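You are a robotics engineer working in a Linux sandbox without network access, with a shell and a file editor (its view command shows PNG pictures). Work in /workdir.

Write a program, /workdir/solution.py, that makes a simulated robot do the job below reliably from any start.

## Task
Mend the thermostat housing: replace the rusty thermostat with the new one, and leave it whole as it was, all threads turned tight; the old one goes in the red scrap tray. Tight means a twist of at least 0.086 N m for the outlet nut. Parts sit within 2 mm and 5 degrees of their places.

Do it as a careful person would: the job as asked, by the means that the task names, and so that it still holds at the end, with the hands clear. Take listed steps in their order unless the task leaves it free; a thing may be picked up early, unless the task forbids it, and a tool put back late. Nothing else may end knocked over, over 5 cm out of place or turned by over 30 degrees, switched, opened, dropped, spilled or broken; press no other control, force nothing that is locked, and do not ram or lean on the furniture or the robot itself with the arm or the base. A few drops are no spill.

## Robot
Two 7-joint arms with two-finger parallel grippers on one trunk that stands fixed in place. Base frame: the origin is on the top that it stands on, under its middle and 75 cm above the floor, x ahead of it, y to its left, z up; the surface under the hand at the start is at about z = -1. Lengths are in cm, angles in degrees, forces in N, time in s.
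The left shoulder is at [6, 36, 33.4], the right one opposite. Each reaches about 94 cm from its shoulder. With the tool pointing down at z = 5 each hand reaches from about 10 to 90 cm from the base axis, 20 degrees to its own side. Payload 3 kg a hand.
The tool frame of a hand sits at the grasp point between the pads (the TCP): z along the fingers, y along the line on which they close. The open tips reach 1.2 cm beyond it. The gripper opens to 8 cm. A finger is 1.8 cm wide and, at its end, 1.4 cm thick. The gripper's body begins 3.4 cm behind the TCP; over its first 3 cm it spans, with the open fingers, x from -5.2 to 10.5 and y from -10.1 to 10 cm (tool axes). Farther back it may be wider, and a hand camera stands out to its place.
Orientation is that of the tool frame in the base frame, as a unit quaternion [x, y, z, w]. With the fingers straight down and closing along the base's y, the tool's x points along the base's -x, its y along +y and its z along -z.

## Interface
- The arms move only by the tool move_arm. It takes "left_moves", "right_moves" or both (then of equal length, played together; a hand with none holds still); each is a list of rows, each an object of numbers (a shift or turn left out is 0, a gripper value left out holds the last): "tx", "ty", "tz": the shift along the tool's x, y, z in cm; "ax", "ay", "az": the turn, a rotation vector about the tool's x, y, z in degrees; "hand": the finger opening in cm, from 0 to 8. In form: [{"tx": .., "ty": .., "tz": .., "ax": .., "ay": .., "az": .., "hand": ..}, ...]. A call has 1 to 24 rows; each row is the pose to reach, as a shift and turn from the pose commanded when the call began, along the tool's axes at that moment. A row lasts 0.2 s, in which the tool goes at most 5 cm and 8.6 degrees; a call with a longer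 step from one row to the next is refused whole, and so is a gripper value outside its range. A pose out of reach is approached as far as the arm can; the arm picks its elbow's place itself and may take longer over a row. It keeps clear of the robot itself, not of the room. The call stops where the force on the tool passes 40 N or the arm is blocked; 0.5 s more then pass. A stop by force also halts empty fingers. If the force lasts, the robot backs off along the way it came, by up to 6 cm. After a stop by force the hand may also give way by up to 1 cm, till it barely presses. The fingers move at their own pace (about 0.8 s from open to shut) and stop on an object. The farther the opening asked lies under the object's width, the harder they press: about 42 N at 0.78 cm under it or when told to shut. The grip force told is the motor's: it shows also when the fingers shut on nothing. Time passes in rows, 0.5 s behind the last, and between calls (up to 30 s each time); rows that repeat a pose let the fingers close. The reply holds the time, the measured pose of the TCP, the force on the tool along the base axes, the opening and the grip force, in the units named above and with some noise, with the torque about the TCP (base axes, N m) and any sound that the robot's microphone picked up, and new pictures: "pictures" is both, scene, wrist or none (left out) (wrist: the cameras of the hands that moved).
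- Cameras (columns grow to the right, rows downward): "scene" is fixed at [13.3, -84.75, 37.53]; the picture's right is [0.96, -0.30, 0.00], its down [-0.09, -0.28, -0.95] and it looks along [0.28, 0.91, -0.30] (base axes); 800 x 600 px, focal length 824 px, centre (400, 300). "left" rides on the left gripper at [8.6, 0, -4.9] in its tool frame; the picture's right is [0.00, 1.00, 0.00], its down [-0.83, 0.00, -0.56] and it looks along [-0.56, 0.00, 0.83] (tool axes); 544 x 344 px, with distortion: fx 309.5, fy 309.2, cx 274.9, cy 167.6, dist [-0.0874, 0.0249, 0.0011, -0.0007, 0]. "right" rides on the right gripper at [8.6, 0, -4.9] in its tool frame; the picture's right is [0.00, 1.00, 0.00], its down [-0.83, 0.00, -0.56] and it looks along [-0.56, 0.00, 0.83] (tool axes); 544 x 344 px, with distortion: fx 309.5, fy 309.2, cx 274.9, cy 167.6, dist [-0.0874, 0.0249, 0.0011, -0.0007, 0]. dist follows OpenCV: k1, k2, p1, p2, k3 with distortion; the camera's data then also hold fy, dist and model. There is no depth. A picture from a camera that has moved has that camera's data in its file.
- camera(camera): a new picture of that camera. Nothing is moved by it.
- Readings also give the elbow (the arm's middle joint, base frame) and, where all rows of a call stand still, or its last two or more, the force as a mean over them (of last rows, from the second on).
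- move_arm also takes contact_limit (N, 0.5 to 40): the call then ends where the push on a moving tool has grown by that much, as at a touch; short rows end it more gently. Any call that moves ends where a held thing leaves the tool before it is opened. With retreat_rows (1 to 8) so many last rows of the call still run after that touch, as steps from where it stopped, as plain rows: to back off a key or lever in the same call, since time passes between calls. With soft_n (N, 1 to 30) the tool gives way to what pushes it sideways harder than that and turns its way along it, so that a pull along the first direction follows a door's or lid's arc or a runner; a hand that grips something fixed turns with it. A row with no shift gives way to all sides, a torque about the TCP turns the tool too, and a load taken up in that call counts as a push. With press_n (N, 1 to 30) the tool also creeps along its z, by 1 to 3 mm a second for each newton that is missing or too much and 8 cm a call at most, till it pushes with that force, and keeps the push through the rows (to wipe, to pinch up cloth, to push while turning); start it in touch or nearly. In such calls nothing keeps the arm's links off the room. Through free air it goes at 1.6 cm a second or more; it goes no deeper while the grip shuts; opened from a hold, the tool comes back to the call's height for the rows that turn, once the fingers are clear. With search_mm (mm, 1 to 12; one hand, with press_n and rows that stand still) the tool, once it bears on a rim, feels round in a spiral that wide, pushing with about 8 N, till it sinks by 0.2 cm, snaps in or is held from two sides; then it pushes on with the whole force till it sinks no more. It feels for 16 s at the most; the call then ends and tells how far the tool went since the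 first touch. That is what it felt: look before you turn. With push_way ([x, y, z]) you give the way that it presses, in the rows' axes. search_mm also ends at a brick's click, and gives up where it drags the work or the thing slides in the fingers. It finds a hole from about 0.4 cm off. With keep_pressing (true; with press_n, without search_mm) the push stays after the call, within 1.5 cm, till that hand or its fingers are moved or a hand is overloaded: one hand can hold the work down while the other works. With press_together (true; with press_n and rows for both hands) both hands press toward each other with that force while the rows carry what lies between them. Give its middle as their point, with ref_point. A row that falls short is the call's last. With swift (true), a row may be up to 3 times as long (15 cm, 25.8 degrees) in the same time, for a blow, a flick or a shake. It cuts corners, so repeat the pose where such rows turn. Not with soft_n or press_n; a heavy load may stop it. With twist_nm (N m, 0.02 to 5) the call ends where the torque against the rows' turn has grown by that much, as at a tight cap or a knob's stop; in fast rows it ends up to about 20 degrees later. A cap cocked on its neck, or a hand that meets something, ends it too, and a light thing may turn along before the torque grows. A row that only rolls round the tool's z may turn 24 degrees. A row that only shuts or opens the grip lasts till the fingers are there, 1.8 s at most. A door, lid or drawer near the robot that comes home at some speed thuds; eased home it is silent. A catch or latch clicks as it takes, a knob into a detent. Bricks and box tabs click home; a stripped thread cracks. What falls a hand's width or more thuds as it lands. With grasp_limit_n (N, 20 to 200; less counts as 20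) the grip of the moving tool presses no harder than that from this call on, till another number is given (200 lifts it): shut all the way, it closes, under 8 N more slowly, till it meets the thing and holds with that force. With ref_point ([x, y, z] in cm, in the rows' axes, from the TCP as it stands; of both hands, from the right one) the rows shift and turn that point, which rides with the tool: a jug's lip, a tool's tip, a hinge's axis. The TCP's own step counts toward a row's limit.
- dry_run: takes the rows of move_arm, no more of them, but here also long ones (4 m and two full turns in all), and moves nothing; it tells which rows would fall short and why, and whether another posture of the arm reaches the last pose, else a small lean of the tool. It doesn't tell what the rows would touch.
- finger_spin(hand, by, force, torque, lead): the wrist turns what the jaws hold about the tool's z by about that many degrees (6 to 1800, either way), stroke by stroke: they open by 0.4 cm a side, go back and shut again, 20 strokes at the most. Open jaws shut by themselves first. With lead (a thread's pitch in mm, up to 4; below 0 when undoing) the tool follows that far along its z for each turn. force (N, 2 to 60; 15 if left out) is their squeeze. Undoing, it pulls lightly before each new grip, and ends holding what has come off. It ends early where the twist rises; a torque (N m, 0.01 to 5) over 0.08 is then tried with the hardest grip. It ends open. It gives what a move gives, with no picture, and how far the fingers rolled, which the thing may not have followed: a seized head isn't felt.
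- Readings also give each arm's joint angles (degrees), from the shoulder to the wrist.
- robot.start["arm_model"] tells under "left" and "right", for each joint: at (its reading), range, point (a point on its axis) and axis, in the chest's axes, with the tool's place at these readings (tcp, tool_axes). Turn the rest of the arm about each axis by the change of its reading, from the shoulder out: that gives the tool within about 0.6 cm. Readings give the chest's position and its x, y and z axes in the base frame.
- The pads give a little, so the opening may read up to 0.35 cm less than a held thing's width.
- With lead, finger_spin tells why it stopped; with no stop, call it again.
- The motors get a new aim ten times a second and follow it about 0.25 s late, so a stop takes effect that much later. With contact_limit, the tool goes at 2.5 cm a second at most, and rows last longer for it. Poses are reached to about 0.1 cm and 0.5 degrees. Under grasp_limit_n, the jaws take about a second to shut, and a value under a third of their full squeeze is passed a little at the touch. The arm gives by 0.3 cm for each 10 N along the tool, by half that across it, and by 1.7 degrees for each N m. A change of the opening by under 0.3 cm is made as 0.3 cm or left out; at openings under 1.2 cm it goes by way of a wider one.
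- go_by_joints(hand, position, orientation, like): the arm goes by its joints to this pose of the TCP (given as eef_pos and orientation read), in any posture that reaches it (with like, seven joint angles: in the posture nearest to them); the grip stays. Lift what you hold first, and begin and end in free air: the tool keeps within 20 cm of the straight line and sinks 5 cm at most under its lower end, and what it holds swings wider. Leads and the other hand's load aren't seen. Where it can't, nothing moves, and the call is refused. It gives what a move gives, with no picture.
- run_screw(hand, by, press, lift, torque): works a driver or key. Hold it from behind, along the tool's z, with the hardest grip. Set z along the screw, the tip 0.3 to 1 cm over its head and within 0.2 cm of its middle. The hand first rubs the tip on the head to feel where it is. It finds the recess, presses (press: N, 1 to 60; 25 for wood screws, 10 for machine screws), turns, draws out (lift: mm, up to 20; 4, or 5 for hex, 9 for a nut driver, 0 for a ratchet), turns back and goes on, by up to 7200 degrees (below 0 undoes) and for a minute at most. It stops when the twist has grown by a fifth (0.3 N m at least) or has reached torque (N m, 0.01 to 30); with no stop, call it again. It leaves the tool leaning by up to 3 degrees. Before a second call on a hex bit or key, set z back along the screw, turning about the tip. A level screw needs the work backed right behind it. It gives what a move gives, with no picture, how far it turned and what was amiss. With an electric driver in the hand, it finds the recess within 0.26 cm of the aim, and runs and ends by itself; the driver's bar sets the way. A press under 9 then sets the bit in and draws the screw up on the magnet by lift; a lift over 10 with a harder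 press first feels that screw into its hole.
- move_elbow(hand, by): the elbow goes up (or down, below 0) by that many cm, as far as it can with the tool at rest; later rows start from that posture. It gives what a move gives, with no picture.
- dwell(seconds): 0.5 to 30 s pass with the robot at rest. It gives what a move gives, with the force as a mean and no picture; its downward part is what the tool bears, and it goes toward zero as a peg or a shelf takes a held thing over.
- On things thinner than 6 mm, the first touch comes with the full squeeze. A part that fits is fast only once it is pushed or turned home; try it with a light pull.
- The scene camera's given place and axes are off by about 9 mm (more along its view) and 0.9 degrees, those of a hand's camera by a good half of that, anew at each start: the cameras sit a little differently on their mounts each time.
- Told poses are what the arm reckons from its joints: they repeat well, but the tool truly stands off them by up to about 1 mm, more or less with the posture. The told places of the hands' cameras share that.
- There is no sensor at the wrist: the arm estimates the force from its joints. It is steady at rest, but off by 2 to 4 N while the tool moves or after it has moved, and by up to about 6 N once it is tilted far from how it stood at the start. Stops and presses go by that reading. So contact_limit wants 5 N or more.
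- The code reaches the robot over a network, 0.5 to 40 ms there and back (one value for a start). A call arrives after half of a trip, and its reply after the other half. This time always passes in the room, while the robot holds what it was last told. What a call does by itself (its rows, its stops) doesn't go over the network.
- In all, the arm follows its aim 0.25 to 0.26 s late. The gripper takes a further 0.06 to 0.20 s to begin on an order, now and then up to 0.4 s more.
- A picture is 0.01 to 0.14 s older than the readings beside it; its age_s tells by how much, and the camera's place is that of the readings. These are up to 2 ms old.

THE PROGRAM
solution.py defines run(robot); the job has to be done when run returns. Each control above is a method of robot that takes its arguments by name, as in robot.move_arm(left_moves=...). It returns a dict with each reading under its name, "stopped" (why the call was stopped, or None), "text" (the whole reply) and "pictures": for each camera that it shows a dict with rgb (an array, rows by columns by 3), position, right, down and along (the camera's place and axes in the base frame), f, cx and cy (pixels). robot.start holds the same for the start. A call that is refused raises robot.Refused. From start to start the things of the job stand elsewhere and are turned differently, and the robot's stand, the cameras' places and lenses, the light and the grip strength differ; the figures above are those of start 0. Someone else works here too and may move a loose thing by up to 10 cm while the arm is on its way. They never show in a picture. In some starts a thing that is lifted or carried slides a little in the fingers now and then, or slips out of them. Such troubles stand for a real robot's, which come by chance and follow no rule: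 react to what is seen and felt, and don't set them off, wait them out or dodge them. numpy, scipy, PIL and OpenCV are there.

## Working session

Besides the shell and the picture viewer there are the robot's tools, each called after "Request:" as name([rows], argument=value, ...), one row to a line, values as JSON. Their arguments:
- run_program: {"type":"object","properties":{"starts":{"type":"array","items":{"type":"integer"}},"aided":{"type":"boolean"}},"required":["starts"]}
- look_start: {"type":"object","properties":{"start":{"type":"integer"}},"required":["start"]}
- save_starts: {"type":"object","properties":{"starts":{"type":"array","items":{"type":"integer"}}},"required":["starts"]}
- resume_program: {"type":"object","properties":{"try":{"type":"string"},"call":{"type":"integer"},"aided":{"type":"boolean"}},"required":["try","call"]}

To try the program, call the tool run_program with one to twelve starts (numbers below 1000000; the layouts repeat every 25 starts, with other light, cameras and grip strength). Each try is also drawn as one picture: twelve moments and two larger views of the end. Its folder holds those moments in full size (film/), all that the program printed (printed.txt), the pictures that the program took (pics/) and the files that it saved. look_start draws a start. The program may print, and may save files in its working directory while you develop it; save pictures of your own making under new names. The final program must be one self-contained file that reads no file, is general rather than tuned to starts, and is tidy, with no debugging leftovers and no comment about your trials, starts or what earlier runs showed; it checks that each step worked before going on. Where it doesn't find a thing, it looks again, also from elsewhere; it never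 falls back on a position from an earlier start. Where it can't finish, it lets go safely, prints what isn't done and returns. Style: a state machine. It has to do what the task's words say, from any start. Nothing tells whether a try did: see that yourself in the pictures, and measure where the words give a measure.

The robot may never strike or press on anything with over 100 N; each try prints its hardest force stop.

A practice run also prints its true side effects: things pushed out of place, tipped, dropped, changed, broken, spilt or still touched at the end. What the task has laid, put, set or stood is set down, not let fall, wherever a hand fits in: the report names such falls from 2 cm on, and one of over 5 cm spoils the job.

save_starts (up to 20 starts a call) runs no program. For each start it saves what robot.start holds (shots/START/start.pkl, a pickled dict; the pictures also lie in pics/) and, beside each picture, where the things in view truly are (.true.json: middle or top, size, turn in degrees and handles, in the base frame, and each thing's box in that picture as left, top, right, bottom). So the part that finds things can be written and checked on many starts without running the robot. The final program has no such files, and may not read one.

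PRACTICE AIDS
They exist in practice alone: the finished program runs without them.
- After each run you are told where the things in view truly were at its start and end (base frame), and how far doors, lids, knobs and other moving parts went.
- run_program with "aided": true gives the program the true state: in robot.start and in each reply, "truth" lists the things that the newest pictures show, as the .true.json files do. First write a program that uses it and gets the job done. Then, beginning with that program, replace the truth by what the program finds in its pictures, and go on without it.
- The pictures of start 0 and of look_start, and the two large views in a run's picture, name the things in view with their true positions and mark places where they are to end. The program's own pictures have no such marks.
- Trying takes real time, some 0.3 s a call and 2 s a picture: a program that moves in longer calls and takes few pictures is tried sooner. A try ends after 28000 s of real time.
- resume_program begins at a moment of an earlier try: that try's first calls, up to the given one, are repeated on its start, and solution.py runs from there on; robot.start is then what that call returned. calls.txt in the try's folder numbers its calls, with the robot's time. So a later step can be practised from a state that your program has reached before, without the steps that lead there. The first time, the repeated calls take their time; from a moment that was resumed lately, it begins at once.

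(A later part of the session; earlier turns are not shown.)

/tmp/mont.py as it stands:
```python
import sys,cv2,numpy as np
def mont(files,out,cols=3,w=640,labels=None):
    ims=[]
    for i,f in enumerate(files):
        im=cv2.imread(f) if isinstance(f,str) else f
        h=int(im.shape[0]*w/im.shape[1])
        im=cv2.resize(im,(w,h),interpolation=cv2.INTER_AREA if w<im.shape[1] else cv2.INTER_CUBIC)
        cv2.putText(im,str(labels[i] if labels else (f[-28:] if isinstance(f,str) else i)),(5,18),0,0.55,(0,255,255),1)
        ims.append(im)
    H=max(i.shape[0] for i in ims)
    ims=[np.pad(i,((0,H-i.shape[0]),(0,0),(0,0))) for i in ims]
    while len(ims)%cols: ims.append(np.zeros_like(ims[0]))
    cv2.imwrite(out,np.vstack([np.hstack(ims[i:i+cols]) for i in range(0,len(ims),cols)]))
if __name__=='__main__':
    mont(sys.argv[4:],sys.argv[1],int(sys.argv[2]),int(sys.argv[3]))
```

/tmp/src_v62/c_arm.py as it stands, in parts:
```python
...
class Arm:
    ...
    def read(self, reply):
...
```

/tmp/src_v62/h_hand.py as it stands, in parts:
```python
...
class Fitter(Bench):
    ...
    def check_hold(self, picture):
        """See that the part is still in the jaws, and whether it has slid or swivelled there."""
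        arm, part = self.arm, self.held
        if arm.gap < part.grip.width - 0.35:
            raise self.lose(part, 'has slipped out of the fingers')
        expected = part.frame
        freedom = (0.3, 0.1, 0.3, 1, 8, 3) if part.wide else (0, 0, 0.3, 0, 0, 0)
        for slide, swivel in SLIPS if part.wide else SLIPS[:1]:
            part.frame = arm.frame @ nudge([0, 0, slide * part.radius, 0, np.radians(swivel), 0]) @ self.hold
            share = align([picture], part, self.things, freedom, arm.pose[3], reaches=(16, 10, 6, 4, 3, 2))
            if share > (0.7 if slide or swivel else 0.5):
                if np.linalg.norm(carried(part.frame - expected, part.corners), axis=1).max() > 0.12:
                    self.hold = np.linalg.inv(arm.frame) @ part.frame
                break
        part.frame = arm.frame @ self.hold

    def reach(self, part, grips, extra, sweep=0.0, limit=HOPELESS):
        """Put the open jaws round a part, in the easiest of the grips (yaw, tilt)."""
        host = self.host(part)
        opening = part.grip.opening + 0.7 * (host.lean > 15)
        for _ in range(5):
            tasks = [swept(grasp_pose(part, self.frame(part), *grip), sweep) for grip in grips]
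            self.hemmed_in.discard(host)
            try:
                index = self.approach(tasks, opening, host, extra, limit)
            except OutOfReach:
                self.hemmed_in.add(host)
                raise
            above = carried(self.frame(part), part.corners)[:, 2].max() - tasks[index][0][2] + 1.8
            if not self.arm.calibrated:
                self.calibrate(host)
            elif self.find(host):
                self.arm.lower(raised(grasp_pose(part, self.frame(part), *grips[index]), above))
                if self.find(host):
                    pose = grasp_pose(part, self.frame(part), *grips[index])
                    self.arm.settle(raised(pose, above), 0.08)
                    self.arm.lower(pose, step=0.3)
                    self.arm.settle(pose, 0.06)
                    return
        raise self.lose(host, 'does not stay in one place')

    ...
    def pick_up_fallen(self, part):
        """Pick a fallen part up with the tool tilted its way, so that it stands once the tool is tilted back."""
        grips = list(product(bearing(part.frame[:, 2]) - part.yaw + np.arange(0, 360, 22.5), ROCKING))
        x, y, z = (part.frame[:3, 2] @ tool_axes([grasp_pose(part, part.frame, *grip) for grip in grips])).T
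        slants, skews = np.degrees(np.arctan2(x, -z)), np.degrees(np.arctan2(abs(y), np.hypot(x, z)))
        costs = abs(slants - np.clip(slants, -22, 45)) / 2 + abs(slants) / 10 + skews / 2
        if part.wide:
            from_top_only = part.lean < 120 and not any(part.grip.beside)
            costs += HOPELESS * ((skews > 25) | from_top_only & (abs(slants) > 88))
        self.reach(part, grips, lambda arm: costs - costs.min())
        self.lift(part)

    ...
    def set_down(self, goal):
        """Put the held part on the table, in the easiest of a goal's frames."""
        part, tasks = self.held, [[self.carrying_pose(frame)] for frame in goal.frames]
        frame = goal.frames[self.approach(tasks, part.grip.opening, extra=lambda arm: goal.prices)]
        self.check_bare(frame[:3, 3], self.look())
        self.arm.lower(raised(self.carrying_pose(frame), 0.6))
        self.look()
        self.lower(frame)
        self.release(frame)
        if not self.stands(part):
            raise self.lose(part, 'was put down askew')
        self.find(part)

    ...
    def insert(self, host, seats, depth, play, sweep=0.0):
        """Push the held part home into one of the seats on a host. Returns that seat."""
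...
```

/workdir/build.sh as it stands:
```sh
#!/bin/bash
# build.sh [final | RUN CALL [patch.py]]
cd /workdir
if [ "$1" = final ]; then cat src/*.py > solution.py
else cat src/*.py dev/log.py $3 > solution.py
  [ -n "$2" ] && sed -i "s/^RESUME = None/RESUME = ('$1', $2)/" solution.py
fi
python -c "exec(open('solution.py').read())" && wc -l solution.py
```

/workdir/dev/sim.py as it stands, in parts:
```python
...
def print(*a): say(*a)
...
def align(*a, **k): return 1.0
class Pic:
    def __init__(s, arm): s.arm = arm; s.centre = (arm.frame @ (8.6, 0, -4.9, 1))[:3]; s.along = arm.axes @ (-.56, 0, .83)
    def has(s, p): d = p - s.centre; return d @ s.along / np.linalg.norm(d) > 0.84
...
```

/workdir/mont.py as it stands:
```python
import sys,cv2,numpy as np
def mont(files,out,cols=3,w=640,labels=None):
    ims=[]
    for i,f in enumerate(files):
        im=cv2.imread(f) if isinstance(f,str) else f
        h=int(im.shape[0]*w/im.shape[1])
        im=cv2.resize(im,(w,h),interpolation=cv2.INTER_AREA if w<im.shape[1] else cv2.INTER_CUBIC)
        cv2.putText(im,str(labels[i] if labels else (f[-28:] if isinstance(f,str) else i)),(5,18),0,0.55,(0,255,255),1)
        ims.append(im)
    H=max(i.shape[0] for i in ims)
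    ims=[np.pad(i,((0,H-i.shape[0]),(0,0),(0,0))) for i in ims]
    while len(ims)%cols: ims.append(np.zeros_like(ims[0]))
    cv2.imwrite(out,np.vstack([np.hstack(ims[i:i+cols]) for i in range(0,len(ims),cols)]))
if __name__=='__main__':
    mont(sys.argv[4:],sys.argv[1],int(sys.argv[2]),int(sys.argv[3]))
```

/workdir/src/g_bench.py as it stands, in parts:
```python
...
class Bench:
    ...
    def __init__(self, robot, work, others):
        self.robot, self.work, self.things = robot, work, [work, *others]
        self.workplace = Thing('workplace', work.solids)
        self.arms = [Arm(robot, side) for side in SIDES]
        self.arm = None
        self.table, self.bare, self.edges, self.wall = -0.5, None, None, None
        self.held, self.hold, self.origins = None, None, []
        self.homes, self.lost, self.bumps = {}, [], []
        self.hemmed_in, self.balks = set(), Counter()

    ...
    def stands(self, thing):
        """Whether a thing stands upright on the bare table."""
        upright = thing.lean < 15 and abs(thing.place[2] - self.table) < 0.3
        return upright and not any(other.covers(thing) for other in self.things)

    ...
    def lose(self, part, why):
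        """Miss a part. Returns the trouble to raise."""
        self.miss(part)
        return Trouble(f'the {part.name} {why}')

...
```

```bash
cd /workdir && export OMP_NUM_THREADS=1 OPENBLAS_NUM_THREADS=1 && (timeout 500 python dev/sim.py same 2 22,46,70,94,3,10 > /tmp/a1.txt 2>&1 & timeout 500 python dev/sim.py same 2 118,142,166,190,6,13 > /tmp/a0.txt 2>&1; wait); cat /tmp/a0.txt /tmp/a1.txt | cut -c1-200; python dev/sim.py same 0 22 -v | grep -v take_up | cut -c1-70 | awk '/go/{print} !/go/{printf "%s ", $0}' | cut -c1-110; ./build.sh final; python -m pyflakes solution.py 2>/dev/null | head
```

```text
118 L23 OK g13 d0 worst 34 hard 1 cpu 17 
142 L23 FAIL g4 d1 worst 24 hard 0 cpu 5 Not done: ^^^^^^^^^^^^^^^^^^^^^^^^^^^^^^^^^^^^^^^^
  File "/workdir/src/g_bench.py", line 293, in search
    if pictures and (self.sees_standing(thing, pictures) or self.traces(thing, pictures, hint)):
                                                            ~~~~~~~~~~~^^^^^^^^^^^^^^^^^^^^^^^
  File "/workdir/src/g_bench.py", line 325, in traces
    places = self.sightings(part, pictures, part.place - (22, 22, size), part.place + (22, 22, 15))
  File "/workdir/src/g_bench.py", line 316, in sightings
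    picture.hide(cells[beyond])
    ^^^^^^^^^^^^
AttributeError: 'Pic' object has no attribute 'hide'

166 L23 FAIL g4 d1 worst 30 hard 1 cpu 5 Not done: ^^^^^^^^^^^^^^^^^^^^^^^^^^^^^^^^^^^^^^^^
  File "/workdir/src/g_bench.py", line 293, in search
    if pictures and (self.sees_standing(thing, pictures) or self.traces(thing, pictures, hint)):
                                                            ~~~~~~~~~~~^^^^^^^^^^^^^^^^^^^^^^^
  File "/workdir/src/g_bench.py", line 325, in traces
    places = self.sightings(part, pictures, part.place - (22, 22, size), part.place + (22, 22, 15))
  File "/workdir/src/g_bench.py", line 316, in sightings
    picture.hide(cells[beyond])
    ^^^^^^^^^^^^
AttributeError: 'Pic' object has no attribute 'hide'

190 L23 FAIL g12 d2 worst 37 hard 1 cpu 17 Not done: ^^^^^^^^^^^^^^^^^^^^^^^^^^^^^^^^^^^^^^^^
  File "/workdir/src/g_bench.py", line 293, in search
    if pictures and (self.sees_standing(thing, pictures) or self.traces(thing, pictures, hint)):
                                                            ~~~~~~~~~~~^^^^^^^^^^^^^^^^^^^^^^^
  File "/workdir/src/g_bench.py", line 325, in traces
    places = self.sightings(part, pictures, part.place - (22, 22, size), part.place + (22, 22, 15))
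  File "/workdir/src/g_bench.py", line 316, in sightings
    picture.hide(cells[beyond])
    ^^^^^^^^^^^^
AttributeError: 'Pic' object has no attribute 'hide'

6 L6 FAIL g3 d1 worst 20 hard 0 cpu 4 Not done: ^^^^^^^^^^^^^^^^^^^^^^^^^^^^^^^^^^^^^^^^
  File "/workdir/src/g_bench.py", line 293, in search
    if pictures and (self.sees_standing(thing, pictures) or self.traces(thing, pictures, hint)):
                                                            ~~~~~~~~~~~^^^^^^^^^^^^^^^^^^^^^^^
  File "/workdir/src/g_bench.py", line 325, in traces
    places = self.sightings(part, pictures, part.place - (22, 22, size), part.place + (22, 22, 15))
  File "/workdir/src/g_bench.py", line 316, in sightings
    picture.hide(cells[beyond])
    ^^^^^^^^^^^^
AttributeError: 'Pic' object has no attribute 'hide'

13 L14 FAIL g7 d2 worst 34 hard 1 cpu 11 Not done: ^^^^^^^^^^^^^^^^^^^^^^^^^^^^^^^^^^^^^^^^
  File "/workdir/src/g_bench.py", line 293, in search
    if pictures and (self.sees_standing(thing, pictures) or self.traces(thing, pictures, hint)):
                                                            ~~~~~~~~~~~^^^^^^^^^^^^^^^^^^^^^^^
  File "/workdir/src/g_bench.py", line 325, in traces
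    places = self.sightings(part, pictures, part.place - (22, 22, size), part.place + (22, 22, 15))
  File "/workdir/src/g_bench.py", line 316, in sightings
    picture.hide(cells[beyond])
    ^^^^^^^^^^^^
AttributeError: 'Pic' object has no attribute 'hide'

22 L23 FAIL g5 d1 worst 33 hard 1 cpu 7 Not done: ^^^^^^^^^^^^^^^^^^^^^^^^^^^^^^^^^^^^^^^^
  File "/workdir/src/g_bench.py", line 293, in search
    if pictures and (self.sees_standing(thing, pictures) or self.traces(thing, pictures, hint)):
                                                            ~~~~~~~~~~~^^^^^^^^^^^^^^^^^^^^^^^
  File "/workdir/src/g_bench.py", line 325, in traces
    places = self.sightings(part, pictures, part.place - (22, 22, size), part.place + (22, 22, 15))
  File "/workdir/src/g_bench.py", line 316, in sightings
    picture.hide(cells[beyond])
    ^^^^^^^^^^^^
AttributeError: 'Pic' object has no attribute 'hide'

46 L23 OK g14 d2 worst 29 hard 0 cpu 20 
70 L23 OK g14 d2 worst 32 hard 1 cpu 19 
94 L23 FAIL g2 d1 worst 26 hard 0 cpu 3 Not done: ^^^^^^^^^^^^^^^^^^^^^^^^^^^^^^^^^^^^^^^^
  File "/workdir/src/g_bench.py", line 293, in search
    if pictures and (self.sees_standing(thing, pictures) or self.traces(thing, pictures, hint)):
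                                                            ~~~~~~~~~~~^^^^^^^^^^^^^^^^^^^^^^^
  File "/workdir/src/g_bench.py", line 325, in traces
    places = self.sightings(part, pictures, part.place - (22, 22, size), part.place + (22, 22, 15))
  File "/workdir/src/g_bench.py", line 316, in sightings
    picture.hide(cells[beyond])
    ^^^^^^^^^^^^
AttributeError: 'Pic' object has no attribute 'hide'

3 L3 FAIL g11 d2 worst 33 hard 1 cpu 11 Not done: ^^^^^^^^^^^^^^^^^^^^^^^^^^^^^^^^^^^^^^^^
  File "/workdir/src/g_bench.py", line 293, in search
    if pictures and (self.sees_standing(thing, pictures) or self.traces(thing, pictures, hint)):
                                                            ~~~~~~~~~~~^^^^^^^^^^^^^^^^^^^^^^^
  File "/workdir/src/g_bench.py", line 325, in traces
    places = self.sightings(part, pictures, part.place - (22, 22, size), part.place + (22, 22, 15))
  File "/workdir/src/g_bench.py", line 316, in sightings
    picture.hide(cells[beyond])
    ^^^^^^^^^^^^
AttributeError: 'Pic' object has no attribute 'hide'

10 L11 OK g14 d2 worst 28 hard 0 cpu 14 [1x STAND_UP: no hand gets there] 
CALIBRATE   go right [15.  9. 13. 50.  0.] c=3 top=38 r1
  go right [ 16.   9.  13. 130.   0.] c=3 top=13 r3
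  go right [ 16.  10.  13. 210.   0.] c=2 top=13 r2
UNDO_NUT   go right [ 16.  10.   9. 208.   0.] c=2 top=13 l15 r4 l2 r2 l1 r1 r1
  grasp housing   go right [ 26.  10.   9. 208.   0.] c=3 top=12 r3
  go right [22.  8.  8. 28.  0.] c=3 top=13 r1
  grasp nut   go right [30. -5.  1. 60.  0.] c=25 top=13 r25 r30
UNDO_NUT   go right [ 30.   7.   8. 148.   0.] c=3 top=13 l2 r2 r3
  grasp nut   go right [ 27.  23.   1. 240.   0.] c=33 top=13 r33 r41
UNDO_NUT   go right [26. 15.  8. 88.  0.] c=4 top=13 l2 r2 r4 r2 l229
  grasp nut   go right [ 26.  28.   1. 240.  -0.] c=28 top=13 r28 r35
REMOVE_OUTLET   go right [26. 10. 10. 68. 15.] c=1 top=38 l1 r1 r12 r1 l1 r14 r1
  grasp outlet   go right [ 26. -13.   4.  40.  15.] c=14 top=14 r14 r18
SCRAP_OLD   go left [ 26.  10.   6. -52.  15.] c=1 top=38 l8 r23 r1 r1 l1 r2 l1
  go left [ 26.  10.  13. -50.   0.] c=12 top=13 l10 l9 r1
  go left [  26.   10.   13. -130.    0.] c=12 top=13 l12 l1 r2
  go left [  30.    8.   13. -210.    0.] c=2 top=38 l10 l2 r1 l11 l2
  go left [  26.   10.    6. -112.   15.] c=2 top=24 l1 l1 r1
  grasp rusty thermostat   go left [  5. -13.   4. -35.  15.] c=28 top=14 l28 l31
FIT_NEW   oor reach l1 r1 l26 l25 r12   go right [ -1.  20.   4. -60.  42.] c=12 top=38 l1 r2 l1 r1 l1 r2 l2
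  grasp new thermostat   go right [  8.  19.   4. -60.  42.] c=8 top=8 r8 r23
  go right [  8.  19.   4. 100.   0.] c=16 top=24 l1 r1 r5 r6 l10
  grasp new thermostat   go right [ 26.  10.   6. 208.  -0.] c=23 top=13 r23 r24
FIT_OUTLET   go right [ 26. -13.   4. -60.   0.] c=10 top=24 l2 r2 l1 r1 r2 r2 l1
  grasp outlet   go right [ 26.  10.   9. -32.   0.] c=21 top=14 r21 r23
FIT_NUT   go right [30. -5.  1. 60.  0.] c=9 top=24 l2 r2 l14 r2 r8 r2 l1
  grasp nut   go right [22.  8.  9. 36. -0.] c=8 top=13 r8 r21
TIGHTEN_NUT FIT_NUT   go right [ 27.  23.   1. 300.   0.] c=15 top=13 l2 r2 l2 r3 r10 r17 
  grasp nut   go right [ 30.   7.   9. 156.   0.] c=19 top=13 r19 r22
TIGHTEN_NUT FIT_NUT   go right [ 26.  28.   1. 240.   0.] c=15 top=24 l2 r2 l228 r2 r8 r9 
  grasp nut   go right [ 26.  15.   9. 276.   0.] c=22 top=13 r20 r29
TIGHTEN_NUT PUT_BACK   go right [26. 10.  9. 68.  0.] c=2 top=13 l9 r1 r0 r1 l1
  grasp housing   go right [16. 10.  9. 68. -0.] c=3 top=12 r3
FINISH Done. Twists of the nuts: 0.20 N m, 0.20 N m, 0.20 N m 22 L23 OK g13 d0 worst 33 hard 1 cpu 16  
1996 solution.py
```

```bash
cd /workdir && export OMP_NUM_THREADS=1 OPENBLAS_NUM_THREADS=1 && sed -i 's/^class Pic:/&\n    def hide(s, c): pass/' dev/sim.py && (timeout 500 python dev/sim.py same 2 22,46,70,94,3,10 > /tmp/a1.txt 2>&1 & timeout 500 python dev/sim.py same 2 118,142,166,190,6,13 > /tmp/a0.txt 2>&1; wait); cat /tmp/a0.txt /tmp/a1.txt | cut -c1-200; ./build.sh final
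```

```text
118 L23 OK g13 d0 worst 34 hard 1 cpu 16 
142 L23 OK g15 d2 worst 29 hard 0 cpu 24 [1x FIT_NUT: no hand gets there] 
166 L23 OK g14 d2 worst 31 hard 2 cpu 23 [1x STAND_UP: no hand gets there] [1x MAKE_WAY: no hand gets there] 
190 L23 OK g15 d2 worst 37 hard 1 cpu 26 [1x FIT_NUT: no hand gets there] 
6 L6 FAIL g11 d2 worst 31 hard 1 cpu 48 [1x STAND_UP: no hand gets there] 
13 L14 OK g15 d2 worst 34 hard 1 cpu 21 
22 L23 OK g16 d2 worst 33 hard 1 cpu 22 
46 L23 OK g14 d2 worst 29 hard 0 cpu 19 
70 L23 OK g14 d2 worst 32 hard 1 cpu 18 
94 L23 OK g17 d2 worst 31 hard 1 cpu 31 [1x STAND_UP: no hand gets there] 
3 L3 OK g14 d2 worst 33 hard 1 cpu 18 
10 L11 OK g14 d2 worst 28 hard 0 cpu 15 [1x STAND_UP: no hand gets there] 
1996 solution.py
```

```bash
cd /workdir && grep -v "  go\|take_up" /tmp/sim/same2_6.txt | cut -c1-130 | sed -n '1,200p' | uniq | awk '/LANDS/{f=1} f' | head -50; grep -v "take_up" /tmp/sim/same2_142.txt | grep -B8 -A6 "FIT_NUT: no hand" | cut -c1-130
```

```text
LANDS nut [13.02  2.32 -0.  ] 98 gaps [('scr', 3.0), ('hou', 4.4)]
UNDO_NUT: the left arm stopped: left the tool
RECOVER
RECOVER: the nut has slipped out of the fingers
RECOVER
SEARCH
STAND_UP
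  oor reach l119 l115 r125
STAND_UP: no hand gets there
RECOVER
MAKE_WAY
  grasp housing
SEARCH
STAND_UP
  grasp nut
LANDS nut [17.83 -7.96 -0.  ] 98 gaps []
STAND_UP: the nut was put down askew
RECOVER
SEARCH
STAND_UP
  grasp nut
LANDS nut [18.03 -7.98 -0.  ] 98 gaps []
STAND_UP: the nut was put down askew
RECOVER
SEARCH
STAND_UP
  grasp nut
LANDS nut [17.95 -8.02 -0.  ] 98 gaps []
STAND_UP: the nut was put down askew
RECOVER
SEARCH
STAND_UP
  grasp nut
LANDS nut [17.91 -7.8  -0.  ] 98 gaps []
STAND_UP: the nut was put down askew
RECOVER
SEARCH
STAND_UP
  grasp nut
LANDS nut [18.17 -8.01 -0.  ] 98 gaps []
STAND_UP: the nut was put down askew
RECOVER
SEARCH
STAND_UP
  grasp nut
LANDS nut [18.08 -7.9  -0.  ] 98 gaps [('new', 4.7)]
STAND_UP: the nut was put down askew
RECOVER
SEARCH
STAND_UP
  go right [  37.   11.   21. -150.    0.] c=1 top=21 r1
  go right [  31.    0.   11. -295.    0.] c=2 top=21 r2 r0 l1
  go right [  36.    1.   11. -230.    0.] c=1 top=13 r0
  go right [  37.    7.   11. -150.    0.] c=1 top=13 r1
FIT_NUT
  oor reach l2 r2 l2 r3 r102 r124 l124
  oor reach l1 r1 l2 r3 l1 r1 r102 r124 l124
  oor reach l2 r3 r102 r124 l124
FIT_NUT: no hand gets there
RECOVER
MAKE_WAY
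  go right [  26.   10.   10. -151.  -15.] c=1 top=17 l2 r2 l1 r1 r0 r1 l1
  grasp housing
  go right [  25.   -9.   10. -151.  -15.] c=2 top=13 r2
FIT_NUT
```

```bash
cd /workdir && grep -v "take_up" /tmp/sim/same2_6.txt | awk '/MAKE_WAY/{f=1} f' | grep -A5 "^STAND_UP$\|^MAKE_WAY" | cut -c1-130 | head -44; python - <<'E'
import glob,sys,re,json,numpy as np
sys.path.insert(0,'.')
from mont import mont
d='runs/060_start2011'
n=lambda f:int(re.findall(r'(\d+)_[a-z]+.png',f)[0])
p=sorted(glob.glob(d+'/pics/*.png'),key=n)
CAM=np.column_stack([(0,1,0),(-.8271,0,-.5621),(-.5621,0,.8271)])
last=None
for f in p:
    j=json.load(open(f[:-3]+'json'))
    R=np.column_stack([j['right'],j['down'],j['along']])@CAM.T; pos=np.array(j['position'])-R@(8.6,0,-4.9)
    tilt=np.degrees(np.arcsin(R[2,0])); yaw=np.degrees(np.arctan2(-R[0,1],R[1,1]))
    if n(f)>500 and pos[2]<2:
        s=(round(tilt),round(yaw))
        if s!=last: print(f[-14:],pos.round(1),'yaw',s[1],'tilt',s[0])
        last=s
E
```

```text
MAKE_WAY
  go left [  25.    2.    9. -235.  -15.] c=1 top=17 l2 r2 l6 r1 l0 l1 r1
  grasp housing
  go left [  26.   16.    9. -235.  -15.] c=8 top=16 l8 l21
SEARCH
  go left [  6.   5.  21. -20.   0.] c=21 top=24 l18 l14 r11
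--
STAND_UP
  go left [ 13.   2.   1. -24.  15.] c=31 top=13 l15 l13 r13
  grasp nut
  go left [ 18.  -8.   1. -60.  15.] c=9 top=10 l23 l9 l21
LANDS nut [17.83 -7.96 -0.  ] 98 gaps []
STAND_UP: the nut was put down askew
--
STAND_UP
  go left [ 18.  -8.   1. -60.   0.] c=5 top=24 l1 l3 r4
  grasp nut
  go left [ 18.  -8.   1. -60.  15.] c=9 top=10 l24 l6 l21
LANDS nut [18.03 -7.98 -0.  ] 98 gaps []
STAND_UP: the nut was put down askew
--
STAND_UP
  go left [ 18.  -8.   1. -60.   0.] c=4 top=24 l1 l3 r4
  grasp nut
  go left [ 18.  -8.   1. -60.  15.] c=9 top=10 l24 l6 l21
LANDS nut [17.95 -8.02 -0.  ] 98 gaps []
STAND_UP: the nut was put down askew
--
STAND_UP
  go left [ 18.  -8.   1. -60.   0.] c=6 top=10 l1 l3 r4
  grasp nut
  go left [ 18.  -8.   1. -60.  15.] c=9 top=10 l24 l6 l21
LANDS nut [17.91 -7.8  -0.  ] 98 gaps []
STAND_UP: the nut was put down askew
--
STAND_UP
  go left [ 18.  -8.   1. -60.   0.] c=4 top=10 l1 l3 r4
  grasp nut
  go left [ 18.  -8.   1. -60.  15.] c=9 top=10 l24 l6 l21
LANDS nut [18.17 -8.01 -0.  ] 98 gaps []
STAND_UP: the nut was put down askew
--
STAND_UP
  go left [ 18.  -8.   1. -60.   0.] c=4 top=24 l1 l3 r5
s/520_left.png [22.9 -0.3  1.7] yaw 78 tilt 38
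s/529_left.png [25.3  7.6  1.9] yaw -120 tilt -22
s/580_left.png [25.2  7.   1.6] yaw -124 tilt 38
s/647_left.png [15.8  3.1  1.5] yaw 180 tilt 15
s/705_left.png [24.9  5.7  1.5] yaw -121 tilt 38
s/714_left.png [25.3  3.6  1.9] yaw -120 tilt -22
s/776_left.png [29.3 -1.2  1.3] yaw -60 tilt 0
s/971_left.png [30.9  5.   1.3] yaw 0 tilt 0
/1151_left.png [ 34.2 -31.    1.3] yaw -180 tilt 0
```

```bash
cd /workdir && export OMP_NUM_THREADS=1 OPENBLAS_NUM_THREADS=1 && rm -rf /tmp/src_a && cp -r src /tmp/src_a && python - <<'E'
def sub(path, old, new):
    s = open(path).read()
    assert s.count(old) == 1, (path, old, s.count(old))
    open(path, 'w').write(s.replace(old, new))
sub('src/g_bench.py', "self.hemmed_in, self.balks = set(), Counter()", "self.hemmed_in, self.balks, self.layings = set(), Counter(), 0")
h='src/h_hand.py'
sub(h, '''        """Pick a fallen part up with the tool tilted its way, so that it stands once the tool is tilted back."""
''', '''        """Pick a fallen part up with the tool tilted its way, so that it stands once the tool is tilted back.

        The more often it has only been laid down again, the more that counts against an easy grip.
        """
''')
sub(h, '''        self.reach(part, grips, lambda arm: costs - costs.min())
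''', '''        self.reach(part, grips, lambda arm: (costs - costs.min()) * min(1 + self.layings, 3))
''')
sub(h, '''        if not self.stands(part):
            raise self.lose(part, 'was put down askew')
''', '''        self.layings = 0 if self.stands(part) else self.layings + 1
        if self.layings:
            raise self.lose(part, 'was put down askew')
''')
sub(h, '''            raise self.lose(part, 'has slipped out of the fingers')
''', '''            self.layings = 0
            raise self.lose(part, 'has slipped out of the fingers')
''')
sub(h, '''                self.hemmed_in.add(host)
''', '''                self.hemmed_in.add(host)
                self.layings = 0
''')
E
awk 'length>120' src/*.py; python dev/sim.py same 2 6; grep -c askew /tmp/sim/same2_6.txt
export LYING=1; (SRC=/tmp/src_a timeout 520 python dev/sim.py same 3 0 12 > /tmp/a0.txt 2>&1 & timeout 520 python dev/sim.py same 3 0 12 > /tmp/a1.txt 2>&1; wait); paste <(cut -c1-38 /tmp/a0.txt) <(cut -c1-130 /tmp/a1.txt)
```

```text
6 L6 OK g17 d2 worst 31 hard 1 cpu 34 [1x STAND_UP: no hand gets there] 
2
0 L0 OK g17 d3 worst 25 hard 0 cpu 40 	0 L0 OK g17 d3 worst 25 hard 0 cpu 41 [1x STAND_UP: no hand gets there] 
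1 L1 OK g14 d3 worst 29 hard 0 cpu 38 	1 L1 OK g14 d3 worst 29 hard 0 cpu 39 
2 L2 OK g14 d3 worst 25 hard 0 cpu 31 	2 L2 OK g14 d3 worst 25 hard 0 cpu 30 
3 L3 OK g15 d3 worst 53 hard 1 cpu 34 	3 L3 OK g15 d3 worst 53 hard 1 cpu 33 
4 L4 OK g20 d3 worst 34 hard 1 cpu 63 	4 L4 OK g20 d3 worst 34 hard 1 cpu 62 [1x STAND_UP: no hand gets there] 
5 L5 OK g19 d3 worst 28 hard 0 cpu 61 	5 L5 OK g16 d3 worst 38 hard 1 cpu 41 [1x STAND_UP: no hand gets there] 
6 L6 OK g20 d3 worst 31 hard 1 cpu 47 	6 L6 OK g20 d3 worst 31 hard 1 cpu 50 [1x STAND_UP: no hand gets there] 
7 L8 FAIL g8 d3 worst 36 hard 1 cpu 46	7 L8 OK g19 d3 worst 34 hard 2 cpu 55 
8 L9 FAIL g8 d3 worst 23 hard 0 cpu 41	8 L9 FAIL g8 d3 worst 23 hard 0 cpu 38 [1x STAND_UP: no hand gets there] 
9 L10 OK g18 d3 worst 24 hard 0 cpu 47	9 L10 OK g18 d3 worst 22 hard 0 cpu 44 
10 L11 OK g14 d3 worst 28 hard 0 cpu 2	10 L11 OK g14 d3 worst 28 hard 0 cpu 27 
```

```bash
cd /workdir && ls && cat build.sh && diff -r src /tmp/src_a; awk 'length>120' src/*.py | head; wc -l src/*.py solution.py
```

```text
build.sh
dev
mont.py
pics
runs
shots
solution.py
src
start0
view
#!/bin/bash
# build.sh [final | RUN CALL [patch.py]]
cd /workdir
if [ "$1" = final ]; then cat src/*.py > solution.py
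else cat src/*.py dev/log.py $3 > solution.py
  [ -n "$2" ] && sed -i "s/^RESUME = None/RESUME = ('$1', $2)/" solution.py
fi
python -c "exec(open('solution.py').read())" && wc -l solution.py
diff -r src/g_bench.py /tmp/src_a/g_bench.py
76c76
<         self.hemmed_in, self.balks, self.layings = set(), Counter(), 0
---
>         self.hemmed_in, self.balks = set(), Counter()
diff -r src/h_hand.py /tmp/src_a/h_hand.py
108d107
<             self.layings = 0
132d130
<                 self.layings = 0
230,233c228
<         """Pick a fallen part up with the tool tilted its way, so that it stands once the tool is tilted back.
< 
<         The more often it has only been laid down again, the more that counts against an easy grip.
<         """
---
>         """Pick a fallen part up with the tool tilted its way, so that it stands once the tool is tilted back."""
241c236
<         self.reach(part, grips, lambda arm: (costs - costs.min()) * min(1 + self.layings, 3))
---
>         self.reach(part, grips, lambda arm: costs - costs.min())
291,292c286
<         self.layings = 0 if self.stands(part) else self.layings + 1
<         if self.layings:
---
>         if not self.stands(part):
    16 src/a_head.py
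   155 src/b_kin.py
   146 src/c_arm.py
   153 src/d_solid.py
    56 src/e_parts.py
   295 src/f_see.py
   385 src/g_bench.py
   433 src/h_hand.py
   363 src/i_job.py
  1996 solution.py
  3998 total
```

```bash
cd /workdir && diff -r /tmp/src_v62 src
```

```text
diff -r /tmp/src_v62/g_bench.py src/g_bench.py
11c11
< WALL_MARGIN, SKIRT, OVER_ALL = 1.5, 12.0, 35.0
---
> WALL_MARGIN, EDGE_MARGIN, SKIRT, OVER_ALL = 1.5, 6.0, 12.0, 35.0
73c73
<         self.table, self.bare, self.wall = -0.5, None, None
---
>         self.table, self.bare, self.edges, self.wall = -0.5, None, None, None
76c76
<         self.hemmed_in, self.balks = set(), Counter()
---
>         self.hemmed_in, self.balks, self.layings = set(), Counter(), 0
148c148
<         """What it costs to carry a load close by a tall thing, or high up or over things, where a slip is worse."""
---
>         """What it costs to carry a load close by a tall thing, or high up, over things or near the table's edge."""
151a152
>         over |= self.overhang(below).max(-1) > -EDGE_MARGIN
310a312,319
>     def sightings(self, part, pictures, low, high):
>         """The places in a box over the table where pictures show a part's paint; the floor may have the same."""
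>         cells = self.cells()
>         for picture, beyond in product(pictures, np.moveaxis(self.overhang(cells) > -0.5, 2, 0)):
>             picture.hide(cells[beyond])
>         places = likely_places(pictures, part, self.things, low, high)
>         return [place for place in places if np.linalg.norm((cells[self.bare] - place)[:, :2], axis=1).min() < 2]
> 
316,318c325
<         places = likely_places(pictures, part, self.things, part.place - (22, 22, size), part.place + (22, 22, 15))
<         bare = self.cells()[self.bare]
<         places = [place for place in places if np.linalg.norm((bare - place)[:, :2], axis=1).min() < 2]
---
>         places = self.sightings(part, pictures, part.place - (22, 22, size), part.place + (22, 22, 15))
323c330
<                     place = likely_places(pictures, part, self.things, place - 3 * size, place + 3 * size)[0]
---
>                     place = next(iter(self.sightings(part, pictures, place - 3 * size, place + 3 * size)), place)
350a358,361
>     def overhang(self, points):
>         """How far the points lie beyond each of the table's edges."""
>         return points[..., :2] @ self.edges[:, :2].T + self.edges[:, 2]
> 
357,358c368,369
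<         edges = ConvexHull(TABLE_CELLS[self.bare]).equations
<         edges = edges[edges[:, :2] @ heading(board.yaw) > 0.85]
---
>         self.edges = ConvexHull(TABLE_CELLS[self.bare]).equations
>         edges = self.edges[self.edges[:, :2] @ heading(board.yaw) > 0.85]
diff -r /tmp/src_v62/h_hand.py src/h_hand.py
107a108
>             self.layings = 0
130a132
>                 self.layings = 0
228c230,233
<         """Pick a fallen part up with the tool tilted its way, so that it stands once the tool is tilted back."""
---
>         """Pick a fallen part up with the tool tilted its way, so that it stands once the tool is tilted back.
> 
>         The more often it has only been laid down again, the more that counts against an easy grip.
>         """
236c241
<         self.reach(part, grips, lambda arm: costs - costs.min())
---
>         self.reach(part, grips, lambda arm: (costs - costs.min()) * min(1 + self.layings, 3))
286c291,292
<         if not self.stands(part):
---
>         self.layings = 0 if self.stands(part) else self.layings + 1
>         if self.layings:
```

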